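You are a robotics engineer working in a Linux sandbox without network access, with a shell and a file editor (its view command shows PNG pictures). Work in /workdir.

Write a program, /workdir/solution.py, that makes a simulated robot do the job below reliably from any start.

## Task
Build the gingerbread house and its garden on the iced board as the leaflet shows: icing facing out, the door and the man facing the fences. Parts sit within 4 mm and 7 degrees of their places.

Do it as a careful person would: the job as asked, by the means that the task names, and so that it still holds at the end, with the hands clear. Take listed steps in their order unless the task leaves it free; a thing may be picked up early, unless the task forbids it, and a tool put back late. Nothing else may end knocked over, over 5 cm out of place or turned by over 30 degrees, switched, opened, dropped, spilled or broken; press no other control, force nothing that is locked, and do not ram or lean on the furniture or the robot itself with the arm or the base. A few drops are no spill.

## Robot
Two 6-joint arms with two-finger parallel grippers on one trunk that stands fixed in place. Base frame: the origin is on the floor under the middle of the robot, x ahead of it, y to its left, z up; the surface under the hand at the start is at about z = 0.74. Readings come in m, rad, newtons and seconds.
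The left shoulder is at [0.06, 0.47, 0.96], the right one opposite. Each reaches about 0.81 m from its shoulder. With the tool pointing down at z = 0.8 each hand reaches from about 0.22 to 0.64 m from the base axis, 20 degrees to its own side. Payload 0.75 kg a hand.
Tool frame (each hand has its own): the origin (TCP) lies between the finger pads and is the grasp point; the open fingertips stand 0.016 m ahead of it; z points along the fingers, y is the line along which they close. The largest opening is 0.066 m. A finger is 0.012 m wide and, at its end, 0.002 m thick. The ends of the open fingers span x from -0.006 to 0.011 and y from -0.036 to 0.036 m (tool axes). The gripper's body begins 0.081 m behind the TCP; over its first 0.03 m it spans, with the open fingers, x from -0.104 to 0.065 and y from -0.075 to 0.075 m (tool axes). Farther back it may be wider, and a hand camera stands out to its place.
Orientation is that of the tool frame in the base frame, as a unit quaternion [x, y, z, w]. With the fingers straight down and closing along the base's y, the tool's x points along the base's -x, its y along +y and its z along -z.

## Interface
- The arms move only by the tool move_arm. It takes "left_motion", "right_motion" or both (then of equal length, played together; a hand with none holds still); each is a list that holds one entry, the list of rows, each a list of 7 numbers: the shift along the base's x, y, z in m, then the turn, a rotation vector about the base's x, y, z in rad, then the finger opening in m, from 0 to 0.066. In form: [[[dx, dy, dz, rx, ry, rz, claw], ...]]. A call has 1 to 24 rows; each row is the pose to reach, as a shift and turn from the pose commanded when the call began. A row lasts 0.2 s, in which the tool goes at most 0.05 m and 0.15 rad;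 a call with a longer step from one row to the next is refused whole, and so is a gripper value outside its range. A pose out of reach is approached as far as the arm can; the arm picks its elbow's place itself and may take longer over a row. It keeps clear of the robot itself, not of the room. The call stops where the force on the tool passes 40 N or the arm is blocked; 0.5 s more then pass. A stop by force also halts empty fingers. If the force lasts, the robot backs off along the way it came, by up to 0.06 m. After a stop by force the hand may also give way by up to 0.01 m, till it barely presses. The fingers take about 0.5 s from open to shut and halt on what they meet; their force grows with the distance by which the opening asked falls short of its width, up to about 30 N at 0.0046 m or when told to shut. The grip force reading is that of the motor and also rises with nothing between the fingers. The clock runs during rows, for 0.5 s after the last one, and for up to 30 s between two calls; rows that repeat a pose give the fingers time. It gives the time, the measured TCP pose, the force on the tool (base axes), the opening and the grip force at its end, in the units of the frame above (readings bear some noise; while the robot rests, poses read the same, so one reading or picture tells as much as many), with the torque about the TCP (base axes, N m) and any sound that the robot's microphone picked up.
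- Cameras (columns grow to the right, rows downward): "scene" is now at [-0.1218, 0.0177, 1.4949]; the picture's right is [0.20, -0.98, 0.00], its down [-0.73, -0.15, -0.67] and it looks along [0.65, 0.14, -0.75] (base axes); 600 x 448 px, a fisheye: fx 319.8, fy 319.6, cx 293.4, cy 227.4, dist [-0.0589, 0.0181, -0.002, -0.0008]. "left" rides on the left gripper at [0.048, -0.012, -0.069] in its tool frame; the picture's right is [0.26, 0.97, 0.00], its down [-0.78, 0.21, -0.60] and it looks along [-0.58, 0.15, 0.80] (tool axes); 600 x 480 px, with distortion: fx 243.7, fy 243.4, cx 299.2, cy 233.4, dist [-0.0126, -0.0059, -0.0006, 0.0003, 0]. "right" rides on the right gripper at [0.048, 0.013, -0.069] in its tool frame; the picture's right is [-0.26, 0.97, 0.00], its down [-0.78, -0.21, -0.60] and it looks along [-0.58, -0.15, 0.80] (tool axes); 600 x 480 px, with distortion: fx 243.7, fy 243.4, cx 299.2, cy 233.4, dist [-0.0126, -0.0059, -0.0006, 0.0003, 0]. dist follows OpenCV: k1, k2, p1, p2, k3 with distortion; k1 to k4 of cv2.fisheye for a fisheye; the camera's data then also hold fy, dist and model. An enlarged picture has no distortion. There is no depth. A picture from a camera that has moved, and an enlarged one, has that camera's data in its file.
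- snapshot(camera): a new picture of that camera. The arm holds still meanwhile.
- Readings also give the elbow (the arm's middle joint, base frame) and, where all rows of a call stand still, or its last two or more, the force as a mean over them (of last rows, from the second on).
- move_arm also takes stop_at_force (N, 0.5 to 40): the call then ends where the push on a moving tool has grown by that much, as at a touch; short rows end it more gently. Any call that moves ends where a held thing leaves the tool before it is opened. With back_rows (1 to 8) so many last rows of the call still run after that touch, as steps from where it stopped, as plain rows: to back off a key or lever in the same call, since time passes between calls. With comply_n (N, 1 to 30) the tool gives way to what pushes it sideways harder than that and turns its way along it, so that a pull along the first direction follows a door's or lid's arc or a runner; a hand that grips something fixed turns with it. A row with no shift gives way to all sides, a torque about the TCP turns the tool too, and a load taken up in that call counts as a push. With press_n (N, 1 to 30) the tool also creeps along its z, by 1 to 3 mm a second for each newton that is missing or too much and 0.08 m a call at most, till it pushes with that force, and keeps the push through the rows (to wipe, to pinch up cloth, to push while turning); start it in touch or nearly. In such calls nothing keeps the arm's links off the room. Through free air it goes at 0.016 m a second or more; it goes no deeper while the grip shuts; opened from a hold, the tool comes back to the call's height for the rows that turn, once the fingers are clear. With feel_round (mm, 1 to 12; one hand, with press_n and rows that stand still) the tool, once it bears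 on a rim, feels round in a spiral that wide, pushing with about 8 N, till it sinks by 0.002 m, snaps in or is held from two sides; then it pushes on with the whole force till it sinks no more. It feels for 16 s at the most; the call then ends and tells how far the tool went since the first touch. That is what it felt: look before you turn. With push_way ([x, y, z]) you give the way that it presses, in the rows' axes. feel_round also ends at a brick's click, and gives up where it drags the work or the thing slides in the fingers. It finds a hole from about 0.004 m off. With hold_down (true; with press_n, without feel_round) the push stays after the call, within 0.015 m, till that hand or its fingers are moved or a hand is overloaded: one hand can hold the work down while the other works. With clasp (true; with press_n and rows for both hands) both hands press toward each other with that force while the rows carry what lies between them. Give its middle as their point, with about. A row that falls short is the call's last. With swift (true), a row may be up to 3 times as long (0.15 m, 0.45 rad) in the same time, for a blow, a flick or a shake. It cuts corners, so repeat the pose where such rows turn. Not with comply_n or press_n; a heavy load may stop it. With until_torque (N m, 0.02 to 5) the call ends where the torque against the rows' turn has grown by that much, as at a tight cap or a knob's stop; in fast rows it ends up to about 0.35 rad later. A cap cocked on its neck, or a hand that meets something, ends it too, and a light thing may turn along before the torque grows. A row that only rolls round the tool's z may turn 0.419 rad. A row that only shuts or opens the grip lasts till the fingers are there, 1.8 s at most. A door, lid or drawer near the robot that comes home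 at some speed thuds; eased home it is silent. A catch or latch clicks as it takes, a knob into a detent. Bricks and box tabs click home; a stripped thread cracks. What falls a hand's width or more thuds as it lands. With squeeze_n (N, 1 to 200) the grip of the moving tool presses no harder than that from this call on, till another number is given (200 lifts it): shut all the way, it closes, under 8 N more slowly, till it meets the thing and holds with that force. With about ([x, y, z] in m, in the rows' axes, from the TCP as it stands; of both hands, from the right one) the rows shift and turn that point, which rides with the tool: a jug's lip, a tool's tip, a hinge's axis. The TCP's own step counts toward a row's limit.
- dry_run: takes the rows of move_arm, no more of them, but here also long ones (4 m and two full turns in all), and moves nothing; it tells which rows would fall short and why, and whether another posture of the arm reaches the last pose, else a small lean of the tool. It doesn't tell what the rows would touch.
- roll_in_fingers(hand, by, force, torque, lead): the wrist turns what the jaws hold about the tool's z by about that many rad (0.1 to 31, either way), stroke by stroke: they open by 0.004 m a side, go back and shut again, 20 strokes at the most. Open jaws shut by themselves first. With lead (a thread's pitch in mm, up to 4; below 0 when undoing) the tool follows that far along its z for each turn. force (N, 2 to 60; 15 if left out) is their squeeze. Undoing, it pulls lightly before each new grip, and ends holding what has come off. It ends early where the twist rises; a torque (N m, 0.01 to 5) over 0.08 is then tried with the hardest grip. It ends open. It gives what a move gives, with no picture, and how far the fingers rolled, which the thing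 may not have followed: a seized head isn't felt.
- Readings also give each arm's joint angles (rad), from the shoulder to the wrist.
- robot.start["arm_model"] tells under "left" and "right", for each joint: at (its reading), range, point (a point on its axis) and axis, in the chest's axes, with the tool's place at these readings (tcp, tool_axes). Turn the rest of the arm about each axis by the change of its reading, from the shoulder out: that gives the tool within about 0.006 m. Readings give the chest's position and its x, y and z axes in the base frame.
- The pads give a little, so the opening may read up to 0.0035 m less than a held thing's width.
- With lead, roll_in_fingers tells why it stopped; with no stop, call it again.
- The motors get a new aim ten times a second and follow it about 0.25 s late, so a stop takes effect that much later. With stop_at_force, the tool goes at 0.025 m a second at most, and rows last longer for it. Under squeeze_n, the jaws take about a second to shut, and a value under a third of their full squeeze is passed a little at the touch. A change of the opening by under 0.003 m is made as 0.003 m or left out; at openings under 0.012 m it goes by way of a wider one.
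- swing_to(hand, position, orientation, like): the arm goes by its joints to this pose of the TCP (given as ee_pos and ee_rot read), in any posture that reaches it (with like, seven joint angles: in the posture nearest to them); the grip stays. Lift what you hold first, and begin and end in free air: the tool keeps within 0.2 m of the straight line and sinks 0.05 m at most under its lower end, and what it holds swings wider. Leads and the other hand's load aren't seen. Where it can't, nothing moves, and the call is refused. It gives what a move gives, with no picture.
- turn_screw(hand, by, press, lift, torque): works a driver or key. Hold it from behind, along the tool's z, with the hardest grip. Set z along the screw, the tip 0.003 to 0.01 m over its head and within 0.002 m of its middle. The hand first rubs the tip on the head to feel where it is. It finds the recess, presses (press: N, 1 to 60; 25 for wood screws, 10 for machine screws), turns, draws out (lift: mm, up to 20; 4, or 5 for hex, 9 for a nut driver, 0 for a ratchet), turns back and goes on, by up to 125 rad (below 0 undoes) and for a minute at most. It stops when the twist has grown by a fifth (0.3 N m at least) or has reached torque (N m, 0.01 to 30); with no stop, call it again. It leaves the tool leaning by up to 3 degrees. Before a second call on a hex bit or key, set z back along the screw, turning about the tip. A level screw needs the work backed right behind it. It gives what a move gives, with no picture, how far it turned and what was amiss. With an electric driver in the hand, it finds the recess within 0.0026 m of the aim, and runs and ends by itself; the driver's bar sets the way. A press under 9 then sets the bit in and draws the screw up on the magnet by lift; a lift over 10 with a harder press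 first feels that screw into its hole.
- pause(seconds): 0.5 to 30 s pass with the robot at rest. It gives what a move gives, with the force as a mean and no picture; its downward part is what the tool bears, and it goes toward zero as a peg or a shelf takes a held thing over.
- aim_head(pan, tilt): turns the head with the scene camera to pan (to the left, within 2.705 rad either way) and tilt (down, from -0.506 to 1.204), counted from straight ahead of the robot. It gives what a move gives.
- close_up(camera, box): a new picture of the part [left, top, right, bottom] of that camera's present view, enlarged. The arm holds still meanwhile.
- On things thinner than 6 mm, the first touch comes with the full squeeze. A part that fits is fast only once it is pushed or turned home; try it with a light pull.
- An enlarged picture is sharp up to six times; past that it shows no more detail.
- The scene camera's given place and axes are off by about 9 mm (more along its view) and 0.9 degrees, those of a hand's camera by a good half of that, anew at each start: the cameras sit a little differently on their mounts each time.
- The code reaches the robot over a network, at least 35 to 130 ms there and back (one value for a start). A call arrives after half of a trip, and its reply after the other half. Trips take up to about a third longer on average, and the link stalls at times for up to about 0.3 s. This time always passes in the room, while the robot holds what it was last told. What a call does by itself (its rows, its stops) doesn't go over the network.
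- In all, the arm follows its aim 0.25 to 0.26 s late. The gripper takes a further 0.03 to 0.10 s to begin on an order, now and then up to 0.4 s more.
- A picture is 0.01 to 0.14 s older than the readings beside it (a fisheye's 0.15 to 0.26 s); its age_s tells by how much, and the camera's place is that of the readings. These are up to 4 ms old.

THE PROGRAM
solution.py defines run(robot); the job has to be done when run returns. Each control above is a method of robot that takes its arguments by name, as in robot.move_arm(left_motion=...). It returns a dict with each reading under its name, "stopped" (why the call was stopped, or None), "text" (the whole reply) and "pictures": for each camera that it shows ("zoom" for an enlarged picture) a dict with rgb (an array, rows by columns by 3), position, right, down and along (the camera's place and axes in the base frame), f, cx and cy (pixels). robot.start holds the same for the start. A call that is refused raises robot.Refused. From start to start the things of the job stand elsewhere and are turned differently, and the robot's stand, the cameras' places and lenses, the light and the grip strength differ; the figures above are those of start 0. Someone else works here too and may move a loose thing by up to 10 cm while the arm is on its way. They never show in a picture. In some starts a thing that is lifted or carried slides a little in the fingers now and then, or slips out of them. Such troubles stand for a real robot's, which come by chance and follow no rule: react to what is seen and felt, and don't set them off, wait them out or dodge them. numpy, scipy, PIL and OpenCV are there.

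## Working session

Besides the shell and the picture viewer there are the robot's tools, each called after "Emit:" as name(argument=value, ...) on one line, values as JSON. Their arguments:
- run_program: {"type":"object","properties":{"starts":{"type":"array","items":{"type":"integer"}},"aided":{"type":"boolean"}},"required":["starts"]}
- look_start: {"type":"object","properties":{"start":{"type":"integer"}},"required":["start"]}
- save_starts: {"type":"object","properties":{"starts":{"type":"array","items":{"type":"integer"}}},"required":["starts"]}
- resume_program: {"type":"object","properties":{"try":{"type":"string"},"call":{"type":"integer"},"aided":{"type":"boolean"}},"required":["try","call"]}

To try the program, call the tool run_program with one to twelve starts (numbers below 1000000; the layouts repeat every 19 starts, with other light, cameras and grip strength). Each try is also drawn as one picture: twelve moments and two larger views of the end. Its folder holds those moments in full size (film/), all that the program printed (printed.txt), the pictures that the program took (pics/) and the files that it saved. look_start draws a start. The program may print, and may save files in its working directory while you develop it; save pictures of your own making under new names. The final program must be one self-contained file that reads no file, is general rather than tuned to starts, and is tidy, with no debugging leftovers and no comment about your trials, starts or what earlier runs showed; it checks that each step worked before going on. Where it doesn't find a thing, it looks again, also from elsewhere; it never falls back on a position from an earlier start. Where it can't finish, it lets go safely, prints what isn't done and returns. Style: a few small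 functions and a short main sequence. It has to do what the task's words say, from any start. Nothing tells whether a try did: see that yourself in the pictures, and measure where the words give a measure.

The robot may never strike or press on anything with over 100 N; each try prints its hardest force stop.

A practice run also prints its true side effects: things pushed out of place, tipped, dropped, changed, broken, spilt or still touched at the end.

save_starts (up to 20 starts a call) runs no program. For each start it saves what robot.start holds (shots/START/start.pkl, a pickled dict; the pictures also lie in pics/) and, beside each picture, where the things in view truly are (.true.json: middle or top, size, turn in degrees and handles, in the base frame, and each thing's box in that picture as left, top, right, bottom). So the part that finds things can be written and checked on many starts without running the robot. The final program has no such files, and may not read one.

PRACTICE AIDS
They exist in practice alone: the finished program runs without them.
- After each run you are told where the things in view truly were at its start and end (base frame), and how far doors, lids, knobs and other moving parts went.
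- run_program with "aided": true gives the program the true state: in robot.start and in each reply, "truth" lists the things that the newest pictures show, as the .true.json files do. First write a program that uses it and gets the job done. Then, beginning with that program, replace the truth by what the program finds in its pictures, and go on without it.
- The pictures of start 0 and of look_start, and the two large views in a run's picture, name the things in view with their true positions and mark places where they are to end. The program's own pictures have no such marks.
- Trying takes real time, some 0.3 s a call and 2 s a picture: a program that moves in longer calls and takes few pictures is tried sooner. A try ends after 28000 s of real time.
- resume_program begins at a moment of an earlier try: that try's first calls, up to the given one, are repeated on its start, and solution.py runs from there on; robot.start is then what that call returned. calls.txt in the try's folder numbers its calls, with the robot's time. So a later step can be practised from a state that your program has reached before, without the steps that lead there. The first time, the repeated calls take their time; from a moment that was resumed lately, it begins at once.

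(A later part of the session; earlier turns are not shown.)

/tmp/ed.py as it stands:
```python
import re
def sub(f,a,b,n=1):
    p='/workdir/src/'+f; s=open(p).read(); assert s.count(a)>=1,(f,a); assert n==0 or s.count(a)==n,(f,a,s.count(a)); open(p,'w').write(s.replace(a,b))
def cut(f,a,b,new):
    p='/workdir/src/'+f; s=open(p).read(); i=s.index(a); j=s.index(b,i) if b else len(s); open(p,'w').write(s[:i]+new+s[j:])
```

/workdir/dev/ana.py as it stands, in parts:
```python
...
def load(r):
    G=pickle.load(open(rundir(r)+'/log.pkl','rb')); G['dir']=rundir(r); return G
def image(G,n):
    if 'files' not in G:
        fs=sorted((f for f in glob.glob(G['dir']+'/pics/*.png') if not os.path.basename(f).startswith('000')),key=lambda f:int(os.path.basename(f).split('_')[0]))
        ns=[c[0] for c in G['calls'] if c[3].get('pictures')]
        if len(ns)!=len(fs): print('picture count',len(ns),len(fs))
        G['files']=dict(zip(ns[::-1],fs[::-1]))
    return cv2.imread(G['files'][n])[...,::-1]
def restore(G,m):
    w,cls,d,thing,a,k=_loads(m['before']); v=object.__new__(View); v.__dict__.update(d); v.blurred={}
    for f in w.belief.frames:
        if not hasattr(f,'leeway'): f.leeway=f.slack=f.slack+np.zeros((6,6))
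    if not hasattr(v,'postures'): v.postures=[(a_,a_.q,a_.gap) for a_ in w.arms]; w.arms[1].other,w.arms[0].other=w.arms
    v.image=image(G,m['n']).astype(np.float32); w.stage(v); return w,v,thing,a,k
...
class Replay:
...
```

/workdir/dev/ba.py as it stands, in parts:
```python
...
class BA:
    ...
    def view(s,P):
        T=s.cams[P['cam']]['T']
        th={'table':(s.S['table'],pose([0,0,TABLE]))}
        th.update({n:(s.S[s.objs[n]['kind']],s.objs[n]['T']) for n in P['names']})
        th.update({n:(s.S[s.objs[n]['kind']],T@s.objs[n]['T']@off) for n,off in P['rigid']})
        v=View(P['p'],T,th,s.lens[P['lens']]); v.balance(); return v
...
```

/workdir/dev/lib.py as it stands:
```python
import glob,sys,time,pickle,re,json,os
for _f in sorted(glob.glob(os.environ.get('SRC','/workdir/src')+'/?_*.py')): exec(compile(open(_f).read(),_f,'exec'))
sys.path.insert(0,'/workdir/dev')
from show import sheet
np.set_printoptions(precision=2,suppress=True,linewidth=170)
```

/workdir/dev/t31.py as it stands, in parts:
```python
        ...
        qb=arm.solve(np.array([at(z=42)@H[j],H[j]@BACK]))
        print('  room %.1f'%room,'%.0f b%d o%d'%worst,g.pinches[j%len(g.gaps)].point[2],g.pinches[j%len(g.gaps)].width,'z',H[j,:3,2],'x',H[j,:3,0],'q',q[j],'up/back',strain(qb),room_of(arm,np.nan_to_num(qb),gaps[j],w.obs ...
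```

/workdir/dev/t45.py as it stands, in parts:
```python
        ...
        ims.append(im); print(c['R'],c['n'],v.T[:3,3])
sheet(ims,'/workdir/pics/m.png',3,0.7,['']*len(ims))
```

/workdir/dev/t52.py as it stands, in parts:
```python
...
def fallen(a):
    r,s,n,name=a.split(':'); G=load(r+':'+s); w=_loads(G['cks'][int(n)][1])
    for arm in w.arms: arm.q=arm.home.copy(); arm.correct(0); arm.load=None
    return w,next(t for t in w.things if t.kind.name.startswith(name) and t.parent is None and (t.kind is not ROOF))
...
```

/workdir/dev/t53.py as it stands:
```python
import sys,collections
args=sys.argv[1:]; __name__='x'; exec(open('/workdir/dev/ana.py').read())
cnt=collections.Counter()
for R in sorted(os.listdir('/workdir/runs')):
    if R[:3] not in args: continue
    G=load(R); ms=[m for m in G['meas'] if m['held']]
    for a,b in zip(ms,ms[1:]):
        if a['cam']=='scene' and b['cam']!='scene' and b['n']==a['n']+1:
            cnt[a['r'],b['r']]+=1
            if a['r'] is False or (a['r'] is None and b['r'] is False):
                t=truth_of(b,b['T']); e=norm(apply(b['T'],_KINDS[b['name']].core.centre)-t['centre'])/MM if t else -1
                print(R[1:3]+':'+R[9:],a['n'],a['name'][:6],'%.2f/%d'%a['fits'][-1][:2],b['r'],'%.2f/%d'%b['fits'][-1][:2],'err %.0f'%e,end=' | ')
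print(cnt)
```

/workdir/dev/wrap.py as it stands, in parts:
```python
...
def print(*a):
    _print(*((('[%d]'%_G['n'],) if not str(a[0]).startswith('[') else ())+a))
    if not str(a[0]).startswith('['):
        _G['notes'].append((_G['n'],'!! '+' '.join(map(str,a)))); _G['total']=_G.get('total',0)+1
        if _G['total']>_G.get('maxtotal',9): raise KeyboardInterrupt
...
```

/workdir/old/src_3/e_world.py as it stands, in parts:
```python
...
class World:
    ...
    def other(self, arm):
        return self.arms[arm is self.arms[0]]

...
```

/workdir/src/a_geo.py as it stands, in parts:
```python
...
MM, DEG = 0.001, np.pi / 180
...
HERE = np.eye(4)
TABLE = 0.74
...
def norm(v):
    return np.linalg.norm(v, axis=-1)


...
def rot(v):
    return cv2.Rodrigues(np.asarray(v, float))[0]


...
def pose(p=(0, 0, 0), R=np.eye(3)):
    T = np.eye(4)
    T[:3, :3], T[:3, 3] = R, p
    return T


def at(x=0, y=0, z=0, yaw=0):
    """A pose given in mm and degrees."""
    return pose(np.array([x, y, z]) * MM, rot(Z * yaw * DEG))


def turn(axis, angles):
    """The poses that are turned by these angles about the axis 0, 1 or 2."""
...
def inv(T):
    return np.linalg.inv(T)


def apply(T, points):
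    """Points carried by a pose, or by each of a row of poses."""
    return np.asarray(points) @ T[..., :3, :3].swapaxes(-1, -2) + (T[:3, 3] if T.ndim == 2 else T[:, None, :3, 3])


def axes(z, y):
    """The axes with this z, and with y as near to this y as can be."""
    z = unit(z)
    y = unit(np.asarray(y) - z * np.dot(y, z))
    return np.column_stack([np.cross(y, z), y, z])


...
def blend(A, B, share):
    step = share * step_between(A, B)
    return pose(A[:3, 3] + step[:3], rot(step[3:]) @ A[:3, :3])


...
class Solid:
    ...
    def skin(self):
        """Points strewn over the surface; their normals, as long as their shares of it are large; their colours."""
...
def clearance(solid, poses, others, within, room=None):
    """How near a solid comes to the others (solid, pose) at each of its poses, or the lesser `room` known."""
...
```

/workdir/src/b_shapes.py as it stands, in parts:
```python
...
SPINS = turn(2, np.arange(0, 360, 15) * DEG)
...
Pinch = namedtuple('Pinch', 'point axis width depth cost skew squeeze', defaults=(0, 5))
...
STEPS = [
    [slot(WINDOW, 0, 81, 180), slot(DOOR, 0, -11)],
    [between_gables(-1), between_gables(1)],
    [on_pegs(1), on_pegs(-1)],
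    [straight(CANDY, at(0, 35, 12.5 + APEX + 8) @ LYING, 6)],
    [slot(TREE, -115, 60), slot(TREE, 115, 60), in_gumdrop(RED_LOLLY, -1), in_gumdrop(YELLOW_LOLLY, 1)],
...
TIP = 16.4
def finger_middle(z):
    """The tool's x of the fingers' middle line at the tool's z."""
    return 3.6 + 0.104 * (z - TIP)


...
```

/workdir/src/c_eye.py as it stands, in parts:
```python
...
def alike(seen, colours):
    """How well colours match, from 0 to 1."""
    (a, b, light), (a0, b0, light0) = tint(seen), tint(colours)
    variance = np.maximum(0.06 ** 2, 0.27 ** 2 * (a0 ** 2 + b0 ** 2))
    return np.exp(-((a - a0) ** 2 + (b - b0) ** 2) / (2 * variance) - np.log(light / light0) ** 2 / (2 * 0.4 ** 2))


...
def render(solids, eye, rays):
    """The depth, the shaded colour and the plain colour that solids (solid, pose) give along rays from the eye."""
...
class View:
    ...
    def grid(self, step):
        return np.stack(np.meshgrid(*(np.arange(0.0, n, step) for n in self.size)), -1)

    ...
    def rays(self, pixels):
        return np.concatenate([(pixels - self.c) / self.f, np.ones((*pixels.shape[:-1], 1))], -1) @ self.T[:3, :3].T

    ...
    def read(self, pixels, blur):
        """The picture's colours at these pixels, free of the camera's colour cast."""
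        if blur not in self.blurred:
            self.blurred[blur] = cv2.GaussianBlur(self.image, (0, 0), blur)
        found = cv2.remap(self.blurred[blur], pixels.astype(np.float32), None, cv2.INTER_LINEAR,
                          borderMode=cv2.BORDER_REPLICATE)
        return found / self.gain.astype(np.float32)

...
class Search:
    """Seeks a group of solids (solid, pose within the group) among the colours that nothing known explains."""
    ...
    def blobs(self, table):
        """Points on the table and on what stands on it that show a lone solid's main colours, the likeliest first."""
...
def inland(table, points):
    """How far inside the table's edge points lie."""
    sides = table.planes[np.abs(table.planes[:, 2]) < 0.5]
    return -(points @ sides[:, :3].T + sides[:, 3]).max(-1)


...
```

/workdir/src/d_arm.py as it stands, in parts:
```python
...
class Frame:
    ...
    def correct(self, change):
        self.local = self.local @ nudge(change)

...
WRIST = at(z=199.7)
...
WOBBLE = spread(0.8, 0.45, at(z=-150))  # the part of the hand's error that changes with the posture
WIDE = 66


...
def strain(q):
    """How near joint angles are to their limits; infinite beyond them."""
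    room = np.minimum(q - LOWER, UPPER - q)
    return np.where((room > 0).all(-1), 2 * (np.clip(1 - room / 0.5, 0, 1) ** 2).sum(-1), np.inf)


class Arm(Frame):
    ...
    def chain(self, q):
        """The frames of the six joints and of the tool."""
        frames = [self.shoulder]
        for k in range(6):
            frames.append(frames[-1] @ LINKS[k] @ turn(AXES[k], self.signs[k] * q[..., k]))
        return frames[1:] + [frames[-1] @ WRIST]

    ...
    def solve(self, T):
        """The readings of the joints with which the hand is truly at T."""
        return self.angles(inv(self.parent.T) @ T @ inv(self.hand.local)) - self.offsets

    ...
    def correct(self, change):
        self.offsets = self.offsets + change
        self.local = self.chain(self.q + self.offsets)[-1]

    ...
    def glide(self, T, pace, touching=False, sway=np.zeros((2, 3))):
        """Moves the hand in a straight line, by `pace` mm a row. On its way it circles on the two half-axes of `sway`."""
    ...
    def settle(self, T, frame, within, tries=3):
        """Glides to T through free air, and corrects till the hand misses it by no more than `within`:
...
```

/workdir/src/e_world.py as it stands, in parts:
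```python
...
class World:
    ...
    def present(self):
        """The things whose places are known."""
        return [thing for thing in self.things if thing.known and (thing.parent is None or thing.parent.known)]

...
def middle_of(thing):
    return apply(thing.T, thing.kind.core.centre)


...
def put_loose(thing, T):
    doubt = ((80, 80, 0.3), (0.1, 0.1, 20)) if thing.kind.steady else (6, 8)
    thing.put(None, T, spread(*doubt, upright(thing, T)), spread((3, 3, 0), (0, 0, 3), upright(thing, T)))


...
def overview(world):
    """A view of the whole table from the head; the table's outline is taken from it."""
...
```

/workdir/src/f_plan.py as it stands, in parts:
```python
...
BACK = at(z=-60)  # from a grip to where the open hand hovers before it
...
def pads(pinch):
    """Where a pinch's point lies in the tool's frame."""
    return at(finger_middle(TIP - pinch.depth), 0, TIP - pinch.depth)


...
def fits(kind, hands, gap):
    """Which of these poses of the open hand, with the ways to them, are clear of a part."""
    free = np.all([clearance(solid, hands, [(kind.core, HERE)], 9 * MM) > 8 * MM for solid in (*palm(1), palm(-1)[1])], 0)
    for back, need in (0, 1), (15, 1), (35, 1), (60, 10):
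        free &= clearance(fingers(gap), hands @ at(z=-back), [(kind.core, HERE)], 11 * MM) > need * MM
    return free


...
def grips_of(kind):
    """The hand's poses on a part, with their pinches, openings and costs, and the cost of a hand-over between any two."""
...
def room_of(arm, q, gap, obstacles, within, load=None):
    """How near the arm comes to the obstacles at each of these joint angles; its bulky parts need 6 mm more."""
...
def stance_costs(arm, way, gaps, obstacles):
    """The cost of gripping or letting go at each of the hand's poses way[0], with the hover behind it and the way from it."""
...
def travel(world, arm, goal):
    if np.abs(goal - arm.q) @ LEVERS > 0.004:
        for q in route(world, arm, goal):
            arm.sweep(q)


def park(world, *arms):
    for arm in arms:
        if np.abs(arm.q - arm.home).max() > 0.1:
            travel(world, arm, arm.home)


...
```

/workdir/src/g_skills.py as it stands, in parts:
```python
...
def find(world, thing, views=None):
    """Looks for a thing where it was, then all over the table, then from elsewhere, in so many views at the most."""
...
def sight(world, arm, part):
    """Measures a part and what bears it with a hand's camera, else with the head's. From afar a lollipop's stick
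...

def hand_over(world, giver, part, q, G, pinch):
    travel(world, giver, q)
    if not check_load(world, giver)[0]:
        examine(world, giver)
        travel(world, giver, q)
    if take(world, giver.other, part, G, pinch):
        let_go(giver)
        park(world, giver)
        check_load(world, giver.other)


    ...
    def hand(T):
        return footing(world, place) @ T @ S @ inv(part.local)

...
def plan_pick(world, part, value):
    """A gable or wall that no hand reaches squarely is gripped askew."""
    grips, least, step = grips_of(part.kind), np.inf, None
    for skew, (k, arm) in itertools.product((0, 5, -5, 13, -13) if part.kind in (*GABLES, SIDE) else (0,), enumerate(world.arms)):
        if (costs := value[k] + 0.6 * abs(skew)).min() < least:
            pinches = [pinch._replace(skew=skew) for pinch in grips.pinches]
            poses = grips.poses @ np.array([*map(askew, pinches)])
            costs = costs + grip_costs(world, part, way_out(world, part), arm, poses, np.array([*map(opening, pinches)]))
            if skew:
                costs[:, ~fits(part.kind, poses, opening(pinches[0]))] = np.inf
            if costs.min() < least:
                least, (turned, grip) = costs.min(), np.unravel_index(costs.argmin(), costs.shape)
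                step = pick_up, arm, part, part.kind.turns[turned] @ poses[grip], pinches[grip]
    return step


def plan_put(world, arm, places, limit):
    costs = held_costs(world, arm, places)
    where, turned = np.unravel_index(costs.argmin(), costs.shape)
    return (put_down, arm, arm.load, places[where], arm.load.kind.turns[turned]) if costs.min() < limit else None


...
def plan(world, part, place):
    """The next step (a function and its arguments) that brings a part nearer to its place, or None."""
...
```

```bash
cd /workdir; cat > /tmp/e2.py <<'EOF'
exec(open('/tmp/ed.py').read())
sub('g_skills.py','''def hand_over(world, giver''','''def shove(world, arm, part, G, shift):
    """Slides a loose part by pushing it with the half-open fingers, from the hand's pose G on it; then finds it anew."""
    park(world, arm.other)
    arm.claw = FORK
    arm.tried.append(part.T @ G)
    travel(world, arm, arm.solve(part.T @ G @ BACK))
    for back in -25, 0:
        sight(world, arm, part)
        arm.settle(part.T @ G @ at(z=back), HERE, (3, 3, 1.5, 3))
    start, part.known = arm.hand.T, False
    part.local = shift @ part.local
    for T in shift @ start, blend(start, shift @ start, 0.9) @ BACK:
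        arm.glide(T, 5, True)
    find(world, part)


def hand_over(world, giver''')
sub('g_skills.py','''def plan_put(world, arm, places, limit):''','''def plan_shove(world, part):
    """A part that no grip gets hold of is pushed toward free ground within easy reach."""
    points, middle, obstacles = apply(part.T, part.kind.core.points), middle_of(part), world.obstacles(part)
    slants = [S @ turn(0, angle * DEG) @ inv(S) for S in SPINS[::3] for angle in (15, 30)]
    least, step = np.inf, None
    for (ahead, aside, _), arm in itertools.product(SPINS[:, :3, :3].swapaxes(1, 2), world.arms):
        rim = points[np.abs((points - middle) @ aside) < 15 * MM]
        back = ((rim - middle) @ ahead).min()
        height = max(TABLE + 2.5 * MM, rim[(rim - middle) @ ahead < back + 4 * MM, 2].min() + 1.5 * MM)
        tips = [pose(middle * (1, 1, 0) + height * Z + (back - room) * ahead) for room in (12 * MM, 20 * MM)]
        hands = np.array([T @ R @ pose(R=axes(-Z, s * aside)) @ inv(pads(Pinch(0, 0, 0, 0, 0))) for T in tips for R in (HERE, *slants) for s in (1, -1)])
        shifts = np.array([pose(length * ahead) for length in np.linspace(0, 0.08, 5)])
        room = clearance(part.kind.core, at(z=3) @ shifts[:-1] @ part.T, obstacles[1:], 0.06)
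        ends = middle + 0.06 * ahead
        if room[1:].min() < min(room[0], 3 * MM) - 1.5 * MM or inland(world.table, ends) < part.kind.core.radius / 2:
            continue
        costs = stance_costs(arm, shifts[:, None] @ hands, np.full(len(hands), FORK), obstacles)
        costs[~fits(part.kind, inv(part.T) @ hands, FORK)] = np.inf
        costs = 0.3 * costs + 60 * (min(abs(norm((ends - other.shoulder[:3, 3])[:2]) - 0.4) for other in world.arms) - room[-1])
        if costs.min() < least:
            least, step = costs.min(), (shove, arm, part, inv(part.T) @ hands[costs.argmin()], shifts[-1])
    return step


def plan_put(world, arm, places, limit):''')
sub('g_skills.py','''            return step


def attempt(''','''            return step
    return None if part.parent else plan_shove(world, part)


def attempt(''')
sub('d_arm.py','''WIDE = 66
''','''WIDE, FORK = 66, 24  # the fingers' openings for looking and for pushing
''')
EOF
python /tmp/e2.py; cat > dev/t54.py <<'EOF'
# shove plans: RUN:START:CK:NAME
import sys
A=sys.argv[1:]; sys.argv=sys.argv[:1]; exec(open('/workdir/dev/t52.py').read())
for a in A:
    w,part=fallen(a); print(a,part.T[:3,3],'up',part.T[:3,2],'normal',part.T[:3,1])
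    print('   near:',[(t.kind.name[:8],np.round(t.T[:2,3],2),round(clearance(part.kind.core,part.T[None],[(t.kind.core,t.T)],0.06)[0]/MM)) for t in w.present() if t is not part and clearance(part.kind.core,part.T[None],[(t.kind.core,t.T)],0.06)[0]<0.05])
    place=next(p for p in itertools.chain(*STEPS) if p.kind is part.kind)
    for k in range(5):
        t=time.time(); step=plan(w,part,place)
        if not step: print('   none %.0fs'%(time.time()-t)); break
        print('  ',step[0].__name__,step[1].name,'%.0fs'%(time.time()-t),end=' ')
        if step[0] is not shove: print(); break
        H=part.T@step[3]; print('shift',step[4][:3,3],'hand',H[:3,3],'z',H[:3,2])
        part.local=pose(0.8*step[4][:3,3])@part.local
EOF
timeout 550 python dev/t54.py 16:110:97:side 16:98:104:tree 16:113:95:door 14:52:416:door 2>&1 | cut -c1-250
```

```text
16:110:97:side [0.41 0.15 0.75] up [ 0.88 -0.01  0.48] normal [ 0.48 -0.01 -0.88]
   near: [('iced boa', array([ 0.42, -0.08]), 40), ('wall sta', array([0.43, 0.17]), 1), ('door gab', array([0.47, 0.17]), -4)]
   none 10s
16:98:104:tree [ 0.6  -0.33  0.75] up [ 0.21 -0.98 -0.07] normal [ 0.25 -0.01  0.97]
   near: [('trimming', array([ 0.47, -0.33]), 3), ('tree', array([ 0.56, -0.38]), 26)]
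   none 5s
16:113:95:door [0.62 0.46 0.74] up [-0.08 -1.    0.  ] normal [-0.  0.  1.]
   near: [('wall sta', array([0.42, 0.28]), 33), ('roof', array([0.56, 0.55]), 21)]
   none 8s
14:52:416:door [0.54 0.12 0.77] up [ 0.95 -0.29 -0.12] normal [-0.03  0.3  -0.95]
   near: [('iced boa', array([ 0.46, -0.11]), 9), ('leaflet', array([ 0.69, -0.11]), 35), ('wall sta', array([0.48, 0.17]), 1)]
   none 8s
```

```bash
cd /workdir; cat > dev/t55.py <<'EOF'
# top views of fallen cases
import sys
A=sys.argv[1:]; sys.argv=sys.argv[:1]; exec(open('/workdir/dev/t52.py').read())
ims=[]
for a in A:
    w,part=fallen(a); c=middle_of(part); eye=c+(0.0,0,1.5)
    g=np.linspace(0.2,-0.2,380); P=np.stack([c[0]+g[:,None]+0*g,c[1]+g[None]+0*g[:,None],np.full((380,380),TABLE)],-1).reshape(-1,3)
    d,col,n=render([(w.table,HERE)]+[(t.kind.look,t.T) for t in w.present()],eye,P-eye)
    z=(eye+(P-eye)*d[:,None])[:,2]
    ims.append((col*np.clip(0.75+3*(z-TABLE),0.3,1.2)[:,None]).clip(0,255).reshape(380,380,3).astype(np.uint8))
    points, middle, obstacles = apply(part.T, part.kind.core.points), middle_of(part), w.obstacles(part)
    print(a)
    for k,(ahead, aside, _) in enumerate(SPINS[::2, :3, :3].swapaxes(1, 2)):
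        shifts = np.array([pose(length * ahead) for length in np.linspace(0, 0.08, 5)])
        print(30*k,np.round(clearance(part.kind.core, at(z=3) @ shifts[:-1] @ part.T, obstacles[1:], 0.06)/MM).astype(int),end=' ')
    print()
cv2.imwrite('/workdir/pics/m.png',np.hstack(ims)[...,::-1])
EOF
timeout 550 python dev/t55.py 16:110:97:side 16:98:104:tree 16:113:95:door 14:52:416:door 2>&1 | cut -c1-350
```

```text
16:110:97:side
0 [-4 -3 -4 -3] 30 [-4 -4 -2 -2] 60 [-4 -4 -3 -2] 90 [-4 -4 -4 -3] 120 [-4 -3 -3 -3] 150 [-4 -3 -3  4] 180 [-4 -3  0  4] 210 [-4 -3 -3  4] 240 [-4 -3 -3 -4] 270 [-4 -4 -4 -3] 300 [-4 -4 -4  0] 330 [-4 -4 -3 -3] 
16:98:104:tree
0 [ 5 22 42 60] 30 [ 5 19 36 46] 60 [ 5 12 21 30] 90 [5 5 5 5] 120 [ 5  3  0 -3] 150 [ 5  1 -4 -5] 180 [ 5  0 -4 -5] 210 [ 5  0 -3 -5] 240 [ 5  3 -2 -2] 270 [5 6 6 7] 300 [ 5 13 24 34] 330 [ 5 20 37 55] 
16:113:95:door
0 [21 19 25 41] 30 [21  9 10 26] 60 [21  2 -3  1] 90 [21  1 -3 -3] 120 [21  4 -3 -3] 150 [21 12  4 -3] 180 [21 18 10 -1] 210 [21 13 -3 -4] 240 [21 19  7 -3] 270 [21 28 21 21] 300 [21 37 41 50] 330 [21 29 40 56] 
14:52:416:door
0 [ 3  4  2 -1] 30 [ 3  1 -2 -4] 60 [ 3 -1 -4 -4] 90 [ 3 -3 -4 -4] 120 [ 3 -3 -4 -4] 150 [ 3 -2 -4 -4] 180 [3 1 1 0] 210 [ 3 -2 -5 -6] 240 [ 3 -5 -6 -6] 270 [ 3 -5 -6 -6] 300 [ 3 -3 -4 -3] 330 [3 6 2 0] 
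```

View /workdir/pics/m.png

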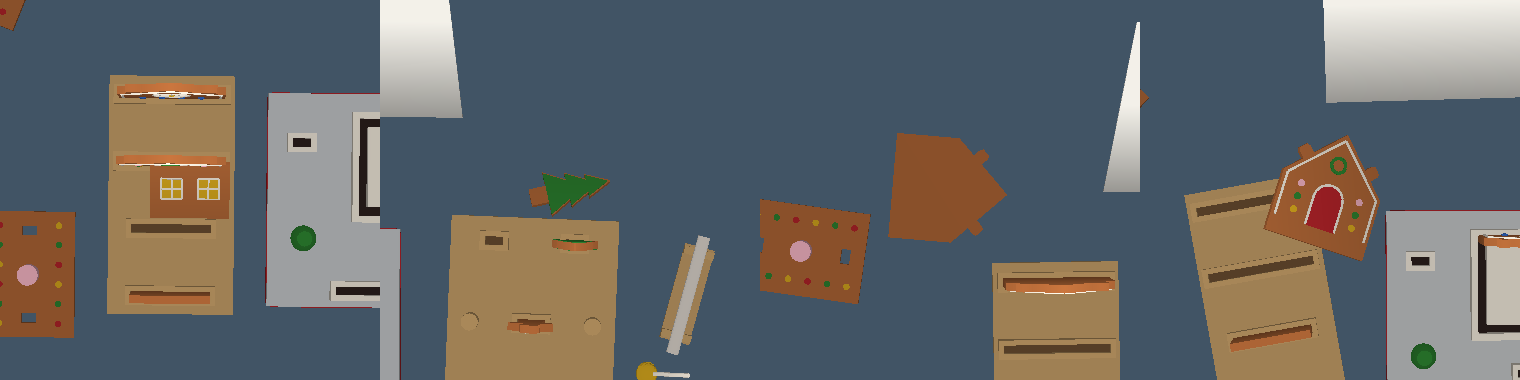

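```bash
cd /workdir; cat > /tmp/d1.py <<'EOF'
import sys
A=sys.argv[1:]; sys.argv=sys.argv[:1]; exec(open('/workdir/dev/t52.py').read())
for a in A:
    world,part=fallen(a); print(a)
    points, middle, obstacles = apply(part.T, part.kind.core.points), middle_of(part), world.obstacles(part)
    slants = [S @ turn(0, angle * DEG) @ inv(S) for S in SPINS[::3] for angle in (15, 30)]
    for (ahead, aside, _), arm in itertools.product(SPINS[::2, :3, :3].swapaxes(1, 2), world.arms):
        rim = points[np.abs((points - middle) @ aside) < 15 * MM]
        back = ((rim - middle) @ ahead).min()
        height = max(TABLE + 2.5 * MM, rim[(rim - middle) @ ahead < back + 4 * MM, 2].min() + 1.5 * MM)
        tips = [pose(middle * (1, 1, 0) + height * Z + (back - room) * ahead) for room in (12 * MM, 20 * MM)]
        hands = np.array([T @ R @ pose(R=axes(-Z, s * aside)) @ inv(pads(Pinch(0, 0, 0, 0, 0))) for T in tips for R in (HERE, *slants) for s in (1, -1)])
        shifts = np.array([pose(length * ahead) for length in np.linspace(0, 0.08, 5)])
        q=arm.solve(np.array([hands,hands@BACK,shifts[-1]@hands])); ok=np.isfinite(strain(q).max(0))
        if not ok.any(): continue
        costs = stance_costs(arm, shifts[:, None] @ hands, np.full(len(hands), FORK), obstacles)
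        f=fits(part.kind, inv(part.T) @ hands, FORK)
        print('  ',np.round(ahead[:2],1),arm.name,'reach',ok.sum(),'free',np.isfinite(costs).sum(),'fits',f.sum(),'both',(f&np.isfinite(costs)).sum(),'room %.1f'%(room_of(arm,q[0][ok],FORK,obstacles,0.02).max()/MM))
EOF
timeout 550 python /tmp/d1.py 16:98:104:tree 16:113:95:door 14:52:416:door 2>&1 | cut -c1-250
```

```text
16:98:104:tree
   [1. 0.] right reach 21 free 0 fits 55 both 0 room -5.1
   [0.9 0.5] right reach 22 free 0 fits 61 both 0 room -0.8
   [0.5 0.9] right reach 33 free 0 fits 60 both 0 room -2.1
   [0. 1.] right reach 36 free 0 fits 68 both 0 room 4.0
   [-0.5  0.9] right reach 38 free 0 fits 66 both 0 room 3.8
   [-0.9  0.5] right reach 26 free 0 fits 54 both 0 room 3.5
   [-1.  0.] right reach 23 free 0 fits 62 both 0 room 3.5
   [-0.9 -0.5] right reach 22 free 0 fits 58 both 0 room 3.5
   [-0.5 -0.9] right reach 31 free 0 fits 52 both 0 room 3.5
   [-0. -1.] right reach 35 free 0 fits 65 both 0 room 7.6
   [ 0.5 -0.9] right reach 41 free 0 fits 67 both 0 room -1.0
   [ 0.9 -0.5] right reach 31 free 0 fits 66 both 0 room -1.2
16:113:95:door
   [1. 0.] left reach 28 free 0 fits 65 both 0 room 0.6
   [0.9 0.5] left reach 32 free 0 fits 68 both 0 room -0.4
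   [0.5 0.9] left reach 40 free 0 fits 48 both 0 room 3.5
   [0. 1.] left reach 36 free 0 fits 68 both 0 room 3.5
   [-0.5  0.9] left reach 23 free 0 fits 63 both 0 room 1.3
   [-0.9  0.5] left reach 16 free 0 fits 65 both 0 room 1.3
   [-1.  0.] left reach 14 free 0 fits 61 both 0 room 2.3
   [-0.9 -0.5] left reach 15 free 0 fits 57 both 0 room 0.5
   [-0.5 -0.9] left reach 24 free 0 fits 55 both 0 room 1.3
   [-0. -1.] left reach 37 free 0 fits 60 both 0 room 3.5
   [ 0.5 -0.9] left reach 44 free 0 fits 67 both 0 room -0.4
   [ 0.9 -0.5] left reach 36 free 0 fits 50 both 0 room 3.5
14:52:416:door
   [1. 0.] left reach 11 free 0 fits 59 both 0 room -0.9
   [0.9 0.5] left reach 15 free 0 fits 67 both 0 room -1.4
   [0.5 0.9] left reach 8 free 0 fits 53 both 0 room -2.3
   [0. 1.] left reach 3 free 0 fits 63 both 0 room -3.4
   [-0.9 -0.5] left reach 6 free 0 fits 67 both 0 room 19.0
   [-0.5 -0.9] left reach 9 free 3 fits 66 both 3 room 16.2
   [-0. -1.] left reach 10 free 10 fits 57 both 7 room 10.2
   [ 0.5 -0.9] left reach 17 free 15 fits 68 both 15 room 16.2
   [ 0.9 -0.5] left reach 8 free 1 fits 46 both 1 room 2.5
```

```bash
cd /workdir; cat > /tmp/e3.py <<'EOF'
exec(open('/tmp/ed.py').read())
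cut('g_skills.py','def plan_shove(','def plan_put(','''def plan_shove(world, part):
    """A part that no grip gets hold of is pushed toward free ground and easy reach. A push past its middle turns it."""
    points, middle, obstacles = apply(part.T, part.kind.core.points), middle_of(part), world.obstacles(part)
    size, grips = part.kind.core.radius, np.vstack(part.kind.turns[:2, None] @ grips_of(part.kind).poses)
    slants = np.array([HERE, *(S @ turn(0, angle * DEG) @ inv(S) for S in SPINS[::2] for angle in (18, 35))])
    least, step = np.inf, None
    for (ahead, aside, _), share in itertools.product(SPINS[::2, :3, :3].swapaxes(1, 2), (0, 0.4, -0.4, 0.65, -0.65)):
        rim = points[np.abs((points - middle) @ aside - share * size) < FORK / 2 * MM]
        touch = rim[(rim @ ahead + 0.3 * rim[:, 2]).argmin()] if len(rim) else middle
        spin = np.cross(touch - middle, ahead)[2] * Z / (0.3 * size ** 2 + norm(touch - middle) ** 2)
        poses = np.array([pose(touch + length * ahead, rot(spin * length)) @ pose(-touch) @ part.T for length in (0, 0.02, 0.04, 0.06)])
        room = clearance(part.kind.core, at(z=6) @ poses, obstacles[1:], 0.04)
        if room.min() < min(room[0], 0) or inland(world.table, apply(poses[-1], part.kind.core.centre)) < size / 2:
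            continue
        wrists = poses[-1] @ grips @ inv(WRIST)
        reach = min((norm(wrists[:, :3, 3] - arm.shoulder[:3, 3]).clip(0.5) + 0.5 * wrists[:, 2, 2]).min() for arm in world.arms)
        tip = touch - 16 * MM * ahead + (max(1.5 * MM, TABLE + 2.5 * MM - touch[2])) * Z
        hands = np.vstack([pose(tip) @ slants @ pose(R=axes(-Z, s * aside)) @ at(-finger_middle(TIP), 0, -TIP) for s in (1, -1)])
        hands = hands[fits(part.kind, inv(part.T) @ hands, FORK)]
        way = np.array([*(pose(length * ahead) @ hands for length in (0, 0.025, 0.05, 0.075)), pose(0.07 * ahead) @ hands @ BACK])
        for arm in world.arms if len(hands) else ():
            costs = stance_costs(arm, way, np.full(len(hands), FORK), obstacles) + 200 * (reach - room[-1])
            if costs.min() < least:
                least, step = costs.min(), (shove, arm, part, inv(part.T) @ hands[costs.argmin()], pose(0.075 * ahead), poses[-1])
    return step


''')
cut('g_skills.py','def shove(','def hand_over(','''def shove(world, arm, part, G, stroke, T):
    """Pushes a loose part with the half-open fingers, from the hand's pose G on it, and seeks it near T."""
    park(world, arm.other)
    arm.claw = FORK
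    arm.tried.append(part.T @ G)
    travel(world, arm, arm.solve(part.T @ G @ BACK))
    for back in -25, 0:
        sight(world, arm, part)
        arm.settle(part.T @ G @ at(z=back), HERE, (3, 3, 1.5, 3))
    start, part.local, part.known = arm.hand.T, T, False
    for end in stroke @ start, blend(start, stroke @ start, 0.9) @ BACK:
        arm.glide(end, 5, True)
    find(world, part)


''')
EOF
python /tmp/e3.py; sed -i "s/part.local=pose(0.8\*step\[4\]\[:3,3\])@part.local/part.local=step[5]; step[1].tried.append(H); print('      -> mid',middle_of(part),'up',part.T[:3,2])/" dev/t54.py; timeout 550 python dev/t54.py 16:110:97:side 16:98:104:tree 16:113:95:door 14:52:416:door 2>&1 | cut -c1-250
```

```text
16:110:97:side [0.41 0.15 0.75] up [ 0.88 -0.01  0.48] normal [ 0.48 -0.01 -0.88]
   near: [('iced boa', array([ 0.42, -0.08]), 40), ('wall sta', array([0.43, 0.17]), 1), ('door gab', array([0.47, 0.17]), -4)]
   none 10s
16:98:104:tree [ 0.6  -0.33  0.75] up [ 0.21 -0.98 -0.07] normal [ 0.25 -0.01  0.97]
   near: [('trimming', array([ 0.47, -0.33]), 3), ('tree', array([ 0.56, -0.38]), 26)]
   shove right 6s shift [-0.04 -0.06  0.  ] hand [ 0.63 -0.38  0.76] z [-0.    0.57 -0.82]
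      -> mid [ 0.6  -0.42  0.75] up [-0.82 -0.57 -0.07]
   pick_up right 0s 
16:113:95:door [0.62 0.46 0.74] up [-0.08 -1.    0.  ] normal [-0.  0.  1.]
   near: [('wall sta', array([0.42, 0.28]), 33), ('roof', array([0.56, 0.55]), 21)]
   shove left 8s shift [0.07 0.   0.  ] hand [0.56 0.44 0.76] z [-0. -0. -1.]
      -> mid [0.66 0.38 0.74] up [-0.46 -0.89  0.  ]
   shove left 10s shift [-0.04  0.06  0.  ] hand [0.64 0.32 0.76] z [ 0.15 -0.27 -0.95]
      -> mid [0.65 0.41 0.74] up [-0.84 -0.54  0.  ]
   pick_up left 2s 
14:52:416:door [0.54 0.12 0.77] up [ 0.95 -0.29 -0.12] normal [-0.03  0.3  -0.95]
   near: [('iced boa', array([ 0.46, -0.11]), 9), ('leaflet', array([ 0.69, -0.11]), 35), ('wall sta', array([0.48, 0.17]), 1)]
   shove left 7s shift [0.07 0.   0.  ] hand [0.52 0.14 0.79] z [ 0.31 -0.   -0.95]
      -> mid [0.63 0.08 0.76] up [ 0.76 -0.64 -0.12]
   shove left 7s shift [ 0.04 -0.06  0.  ] hand [0.61 0.18 0.8 ] z [ 0.5  -0.29 -0.82]
      -> mid [0.65 0.03 0.76] up [ 0.61 -0.79 -0.12]
   none 7s
```

```bash
cd /workdir; timeout 550 python dev/t53.py 014 016 2>&1 | tr '|' '\n' | awk '{print}' | sort -k3,3 -s | tr '\n' '|' | cut -c1-4500
```

```text
 Counter({(True, True): 750, (None, True): 236, (False, True): 40, (True, False): 28, (None, False): 13, (False, False): 7, (None, None): 2})| 16:103 119 door g 0.05/450 False 0.01/122 err 41 | 16:108 112 door g 0.07/450 False 0.38/185 err 64 | 16:108 118 door g 0.11/222 False 0.24/179 err 71 | 16:111 113 door g 0.18/450 True 0.66/417 err 44 | 16:111 123 door g 0.08/269 True 0.62/394 err 45 | 16:111 129 door g 0.10/115 True 0.65/396 err 29 | 16:99 114 door g 0.32/450 False 0.48/283 err 71 | 16:99 119 door g 0.19/450 True 0.59/402 err 65 | 16:99 123 door g 0.12/450 True 0.63/420 err 70 | 16:99 131 door g 0.14/450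 True 0.60/415 err 70 | 16:99 139 door g 0.14/450 True 0.63/417 err 69 | 16:99 147 door g 0.13/450 True 0.62/405 err 70 | 16:99 155 door g 0.12/450 True 0.62/408 err 70 | 16:99 165 door g 0.08/341 True 0.58/444 err 62 | 16:99 172 door g 0.11/318 True 0.55/424 err 62 | 16:99 178 door g 0.05/346 True 0.59/418 err 62 | 16:99 182 door g 0.07/298 True 0.60/405 err 62 | 16:99 189 door g 0.05/321 True 0.60/450 err 63 | 16:99 195 door g 0.13/270 True 0.57/433 err 62 | 16:99 201 door g 0.14/271 True 0.60/428 err 64 | 16:99 205 door g 0.15/280 True 0.60/423 err 64 | 14:50 309 roof 0.40/450 True 0.73/417 err 5 | 14:51 468 roof 0.31/450 True 0.71/450 err 5 | 14:51 474 roof 0.47/450 True 0.71/450 err 5 | 14:51 506 roof 0.45/450 True 0.54/450 err 5 | 14:51 510 roof 0.50/450 True 0.59/450 err 4 | 14:51 525 roof 0.42/450 True 0.58/450 err 5 | 14:51 529 roof 0.48/450 True 0.63/450 err 5 | 14:51 533 roof 0.47/450 True 0.68/450 err 6 | 14:51 616 roof 0.44/393 True 0.74/450 err 6 | 14:57 536 roof 0.49/450 True 0.69/450 err 7 | 14:57 541 roof 0.47/450 True 0.65/450 err 6 | 14:59 356 roof 0.45/450 True 0.67/450 err 9 | 14:59 366 roof 0.37/450 True 0.60/450 err 6 | 14:59 378 roof 0.49/425 True 0.61/450 err 7 | 14:62 319 roof 0.38/450 True 0.64/450 err 5 | 14:80 273 roof 0.46/371 True 0.79/450 err 6 | 14:80 352 roof 0.49/450 True 0.65/450 err 5 | 14:85 383 roof 0.48/450 True 0.73/417 err 8 | 14:85 408 roof 0.47/450 True 0.54/450 err 6 | 14:85 416 roof 0.45/450 True 0.52/450 err 6 | 16:102 181 side w 0.83/24 False 0.45/240 err 5 |14:37 593 tree 0.00/13 False 0.48/245 err 4 | 14:37 597 tree 0.00/9 False 0.47/262 err 4 | 14:37 622 tree 0.00/10 False 0.43/290 err 4 | 14:37 626 tree 0.00/8 False 0.44/272 err 5 | 14:37 630 tree 0.00/9 False 0.38/277 err 5 | 14:51 764 tree 0.00/0 False 0.47/215 err 4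 | 14:62 536 tree 0.00/0 False 0.50/248 err 7 | 14:65 782 tree 0.00/9 False 0.46/226 err 1 | 14:65 786 tree 0.00/0 False 0.41/196 err 2 | 14:65 790 tree 0.00/0 False 0.29/213 err 1 | 14:80 513 tree 0.00/0 False 0.46/169 err 5 | 14:80 517 tree 0.00/0 False 0.47/152 err 4 | 16:108 259 window 0.21/311 False 0.15/176 err 50 | 16:99 311 window 0.10/450 False 0.11/450 err 38 | 16:99 316 window 0.34/450 False 0.15/116 err 32 | 14:80 608 yellow 0.45/148 True 0.62/132 err 4 | 14:80 618 yellow 0.38/155 True 0.53/141 err 4 | 14:80 629 yellow 0.36/154 True 0.53/140 err 3 |
```

```bash
cd /workdir; cat dev/t43.py | head -40; sed -n 1,60p dev/ana.py | cut -c1-220; timeout 100 python dev/ana.py 16:110 ls | grep '#' | cut -c1-200 | tail -12
```

```text
# captures the inputs of likely_poses from replays (needs SRC of that run)
import sys
__name__='x'; exec(open('/workdir/dev/ana.py').read())
_lp=likely_poses; _loc=locate
def locate(w,part,spot):
    cur.update(w=w,part=part); return _loc(w,part,spot)
def likely_poses(searches,kind,spot):
    n=cur['w'].robot.n; tr=[t for c in G['calls'] if n-40<c[0]<=n+2 for t in c[3].get('truth',()) if t['name']==TRUE.get(kind.name,kind.name)]
    views=[{k:(v.astype(np.uint8).ravel() if k=='image' else v) for k,v in s.view.__dict__.items() if k not in('blurred','solids')} for s in searches]
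    cases.append(dict(R=R,n=n,truth=tr,blob=_dumps((cur['w'],cur['part'],views,spot))))
    return _lp(searches,kind,spot)
Replay.__name__='_Robot'
for R in sys.argv[1:]:
    R,*more=R.split('+'); G=load(R); cases=[]; cur={}
    try: w=World(Replay(G)); get_ready(w)
    except Replay.End as e: print('end',e)
    for n in map(int,more):
        w=_loads(G['cks'][n][1],Replay(G,n)); name=G['cks'][n][0][5:]
        try: fill(w,next(p for p in open_places(w,STEPS) if p.kind.name==name))
        except (Replay.End,Trouble) as e: print('end',e)
    pickle.dump(cases,open('/workdir/dev/loc_%s.pkl'%R.replace(':','_'),'wb')); print(R,[c['n'] for c in cases],flush=True)
exec(open('/workdir/dev/lib.py').read()); exec(open('/workdir/dev/keep.py').read())
def rundir(r):
    if os.path.isdir('/workdir/runs/'+r): return '/workdir/runs/'+r
    a,b=r.split(':'); return '/workdir/runs/%03d_start%s'%(int(a),b)
def load(r):
    G=pickle.load(open(rundir(r)+'/log.pkl','rb')); G['dir']=rundir(r); return G
def image(G,n):
    if 'files' not in G:
        fs=sorted((f for f in glob.glob(G['dir']+'/pics/*.png') if not os.path.basename(f).startswith('000')),key=lambda f:int(os.path.basename(f).split('_')[0]))
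        ns=[c[0] for c in G['calls'] if c[3].get('pictures')]
        if len(ns)!=len(fs): print('picture count',len(ns),len(fs))
        G['files']=dict(zip(ns[::-1],fs[::-1]))
    return cv2.imread(G['files'][n])[...,::-1]
def restore(G,m):
    w,cls,d,thing,a,k=_loads(m['before']); v=object.__new__(View); v.__dict__.update(d); v.blurred={}
    for f in w.belief.frames:
        if not hasattr(f,'leeway'): f.leeway=f.slack=f.slack+np.zeros((6,6))
    if not hasattr(v,'postures'): v.postures=[(a_,a_.q,a_.gap) for a_ in w.arms]; w.arms[1].other,w.arms[0].other=w.arms
    v.image=image(G,m['n']).astype(np.float32); w.stage(v); return w,v,thing,a,k
def overlay(v,things,im=None,reach=3):
    im=np.ascontiguousarray(v.image.astype(np.uint8)) if im is None else im
    for t in things:
        o=Outline(v,t,t.T,700)
        if len(o.points)==0: continue
        off,wt=o.edges(reach); ok=((np.abs(off)<1.3)&(wt>0.15)).any(1)
        for p,k in zip(o.pixels,ok): cv2.circle(im,(int(p[0]*16),int(p[1]*16)),14,(0,255,0) if k else (255,0,255),-1,cv2.LINE_AA,4)
    return im
def line(i,m):
    c=_KINDS[m['name']].core.centre if m['name'] in _KINDS else np.zeros(3)
    d=apply(inv(m['T0'])@m['T'],c)-c
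    return '%d:n%d %s %s%s %s %s'%(i,m['n'],m['cam'][0],m['name'][:9],'*' if m['held'] else '',{True:'+',False:'NO',None:'none'}[m['r']],
        ' '.join('%.2f/%d'%f[:2] for f in m['fits']))+(' d%.1f,%.1f'%(norm(d)/MM,norm(twist_of(inv(m['T0'])@m['T'])[3:])/DEG) if m['r'] else '')
if __name__=='__main__':
    G=load(sys.argv[1]); cmd=sys.argv[2]
    if cmd=='ls':
        lo,hi=(int(sys.argv[3]),int(sys.argv[4])) if len(sys.argv)>3 else (0,1e9)
        items=[(m['n'],0,line(i,m)) for i,m in enumerate(G['meas'])]+[(n,1,'\n#%d %s\n'%(n,t)) for n,t in G['notes']]
        print(re.sub(r'( \| )?\n( \| )?\n?','\n',' | '.join(t for n,_,t in sorted(items,key=lambda x:x[:2]) if lo<=n<=hi)))
    if cmd=='see':
        ims=[];lab=[]
        for i in sys.argv[5:]:
            m=G['meas'][int(i.rstrip('br'))]; w,v,t,a,k=restore(G,m)
            if i[-1] not in 'br':
                r=measure(w,v,t,*a,**k); w.stage(v)
            ims.append(overlay(v,[t]) if i[-1]!='r' else v.image.astype(np.uint8)); lab.append(line(int(i.rstrip('br')),m))
        sheet(ims,'/workdir/pics/m.png',int(sys.argv[3]),float(sys.argv[4]),lab)
class Replay:
    class Refused(Exception): pass
    class End(BaseException): pass
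    def __init__(s,G,n=0):
        s.G=G; s.i=next((i for i,c in enumerate(G['calls']) if c[0]>n),0); s.n=n
        s.start=dict(G['start'],pictures={c:dict({k:np.array(v) if isinstance(v,list) else v for k,v in json.load(open(G['dir']+f'/pics/000_{c}.json')).items()},rgb=cv2.imread(G['dir']+f'/pics/000_{c}.png')[...,::-1]) fo
    def __getattr__(s,name):
        def call(**kw):
            if s.i>=len(s.G['calls']) or s.G['calls'][s.i][1]!=name: raise Replay.End(name)
            s.n,_,s.kw,o=s.G['calls'][s.i]; s.i+=1
            if 'refused' in o: raise s.Refused(o['refused'])
            o=dict(o); o['pictures']={c:dict(p,rgb=image(s.G,s.n)) for c,p in o['pictures'].items()}; return o
        return call
TRUE={'door gable':'gingerbread door gable','window gable':'gingerbread window gable','side wall':'gingerbread side wall','roof':'gingerbread roof','man':'gingerbread man','tree':'biscuit tree','fence':'wafer fence'}
#108 pick_up left door gable
#116 SKIP dent 1 11 the fingers missed the door gable
#118 JOB dent 0 13
#118 pick_up left window gable
#128 squeezed window gable 13
#129 JOB fill 9
#129 pick_up right red lollipop
#139 put_down right red lollipop
#161 misfit 0.060648851155532105
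#161 JOB drop 12
#161 pick_up right fence
#469 SKIP drop 12 can't find the fence
```

```bash
cd /workdir; sed -n 1,48p src/c_eye.py | grep -n "class View" -A22 | cut -c1-170 | head -30; cat > /tmp/d2.py <<'EOF'
import sys
__name__='x'; exec(open('/workdir/dev/ana.py').read())
G=load('16:110')
print([(c[0],c[1][:4],c[2].get('camera','')[:1],c[2].get('box')) for c in G['calls'] if 168<c[0]<200 and c[1]=='close_up'])
print([(c[0],[np.round(t['centre'],3) for t in c[3].get('truth',()) if 'fence' in t['name']]) for c in G['calls'] if c[0] in(175,176,177,178,179,180)])
EOF
timeout 100 python /tmp/d2.py
```

```text
47:class View:
48-    """An undistorted picture. T is the camera's pose; solids (owner: solid, pose) is what is expected in it."""
[(171, 'clos', 's', [360, 193, 450, 283]), (172, 'clos', 'r', [0, 0, 596, 480]), (179, 'clos', 's', [64, 72, 520, 322]), (180, 'clos', 's', [188, 198, 278, 288]), (183, 'clos', 'l', [182, 38, 412, 268]), (186, 'clos', 's', [205, 198, 295, 288]), (188, 'clos', 'l', [182, 40, 412, 270]), (190, 'clos', 's', [176, 230, 266, 320]), (192, 'clos', 'l', [181, 39, 410, 267]), (196, 'clos', 'r', [149, 6, 449, 306]), (199, 'clos', 's', [322, 134, 412, 224])]
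[(175, [array([ 0.44, -0.35,  0.77]), array([ 0.4 , -0.4 ,  0.77])]), (176, [array([ 0.44, -0.35,  0.77]), array([ 0.4 , -0.4 ,  0.77])]), (177, [array([ 0.44, -0.35,  0.77]), array([ 0.4 , -0.4 ,  0.77])]), (178, [array([ 0.44, -0.35,  0.77]), array([ 0.4 , -0.4 ,  0.77])]), (179, [array([ 0.44, -0.35,  0.77]), array([ 0.4 , -0.4 ,  0.77])]), (180, [array([ 0.44, -0.35,  0.77]), array([ 0.4 , -0.4 ,  0.77])])]
```

```bash
cd /workdir; sed -n 49,62p src/c_eye.py | cut -c1-170; cat > /tmp/d2.py <<'EOF'
import sys
__name__='x'; exec(open('/workdir/dev/ana.py').read())
G=load('16:110')
m=[m for m in G['meas'] if m['n']==172][-1]; w,v,t,a,k=restore(G,m); print(m['name'],middle_of(t))
was=middle_of(t); put_loose(t,t.T); t.known=False
for arm in w.arms: arm.q=arm.home.copy(); arm.correct(0); arm.load=None
w.robot=Replay(G,178); w.lenses=w.robot.start['pictures']; view=overview(w)
s=Search(view,[(t.kind.look,HERE)],2)
print([np.round(b,3) for b in itertools.islice(s.blobs(w.table),8)])
self=s; table=w.table
shares = np.bincount(alike(self.group[0][0].skin[2][:, None], self.palette).argmax(1), minlength=len(self.palette))
points = self.view.T[:3, 3] + self.view.rays(self.view.grid(self.step)) * (self.depth[..., None] - 8 * MM)
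gains = (self.gains.clip(0) @ shares / shares.max()) * (np.abs(points[..., 2] - TABLE) < 0.17) * (inland(table, points) > 0)
hints = cv2.GaussianBlur(gains, (0, 0), 0.25 * self.radius * self.view.f / self.depth.clip(max=1).mean() / self.step)
near=norm((points-was)[...,:2])<0.07; k=(hints*near).argmax(); print(hints.max(),hints.ravel()[k],points.reshape(-1,3)[k])
im=view.image.astype(np.uint8); h=cv2.resize((hints*600).clip(0,255).astype(np.uint8),im.shape[1::-1])
cv2.imwrite('pics/m.png',np.vstack([im[...,::-1],np.dstack([h]*3)]))
EOF
timeout 100 python /tmp/d2.py
```

```text
    def __init__(self, picture, camera, arms):
        self.camera, self.T, self.solids = camera, camera.T, {}
        self.postures = [(arm, arm.q, arm.gap) for arm in arms]
        self.f, self.c = picture['f'], np.array([picture['cx'], picture['cy']])
        self.image = picture['rgb'].astype(np.float32)
        self.size = np.array(self.image.shape[1::-1])
        self.blurred, self.gain = {}, np.ones(3)

    def grid(self, step):
        return np.stack(np.meshgrid(*(np.arange(0.0, n, step) for n in self.size)), -1)

    def project(self, points):
        return points[..., :2] / np.maximum(points[..., 2:], 1e-3) * self.f + self.c
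fence [ 0.42 -0.33  0.81]
[array([0.43, 0.17, 0.79]), array([0.43, 0.12, 0.79]), array([0.32, 0.19, 0.79]), array([0.31, 0.35, 0.76]), array([0.46, 0.16, 0.86]), array([0.38, 0.28, 0.76]), array([0.32, 0.28, 0.76]), array([0.37, 0.35, 0.76])]
0.5542523270008337 0.15728900129053927 [ 0.39 -0.38  0.79]
```

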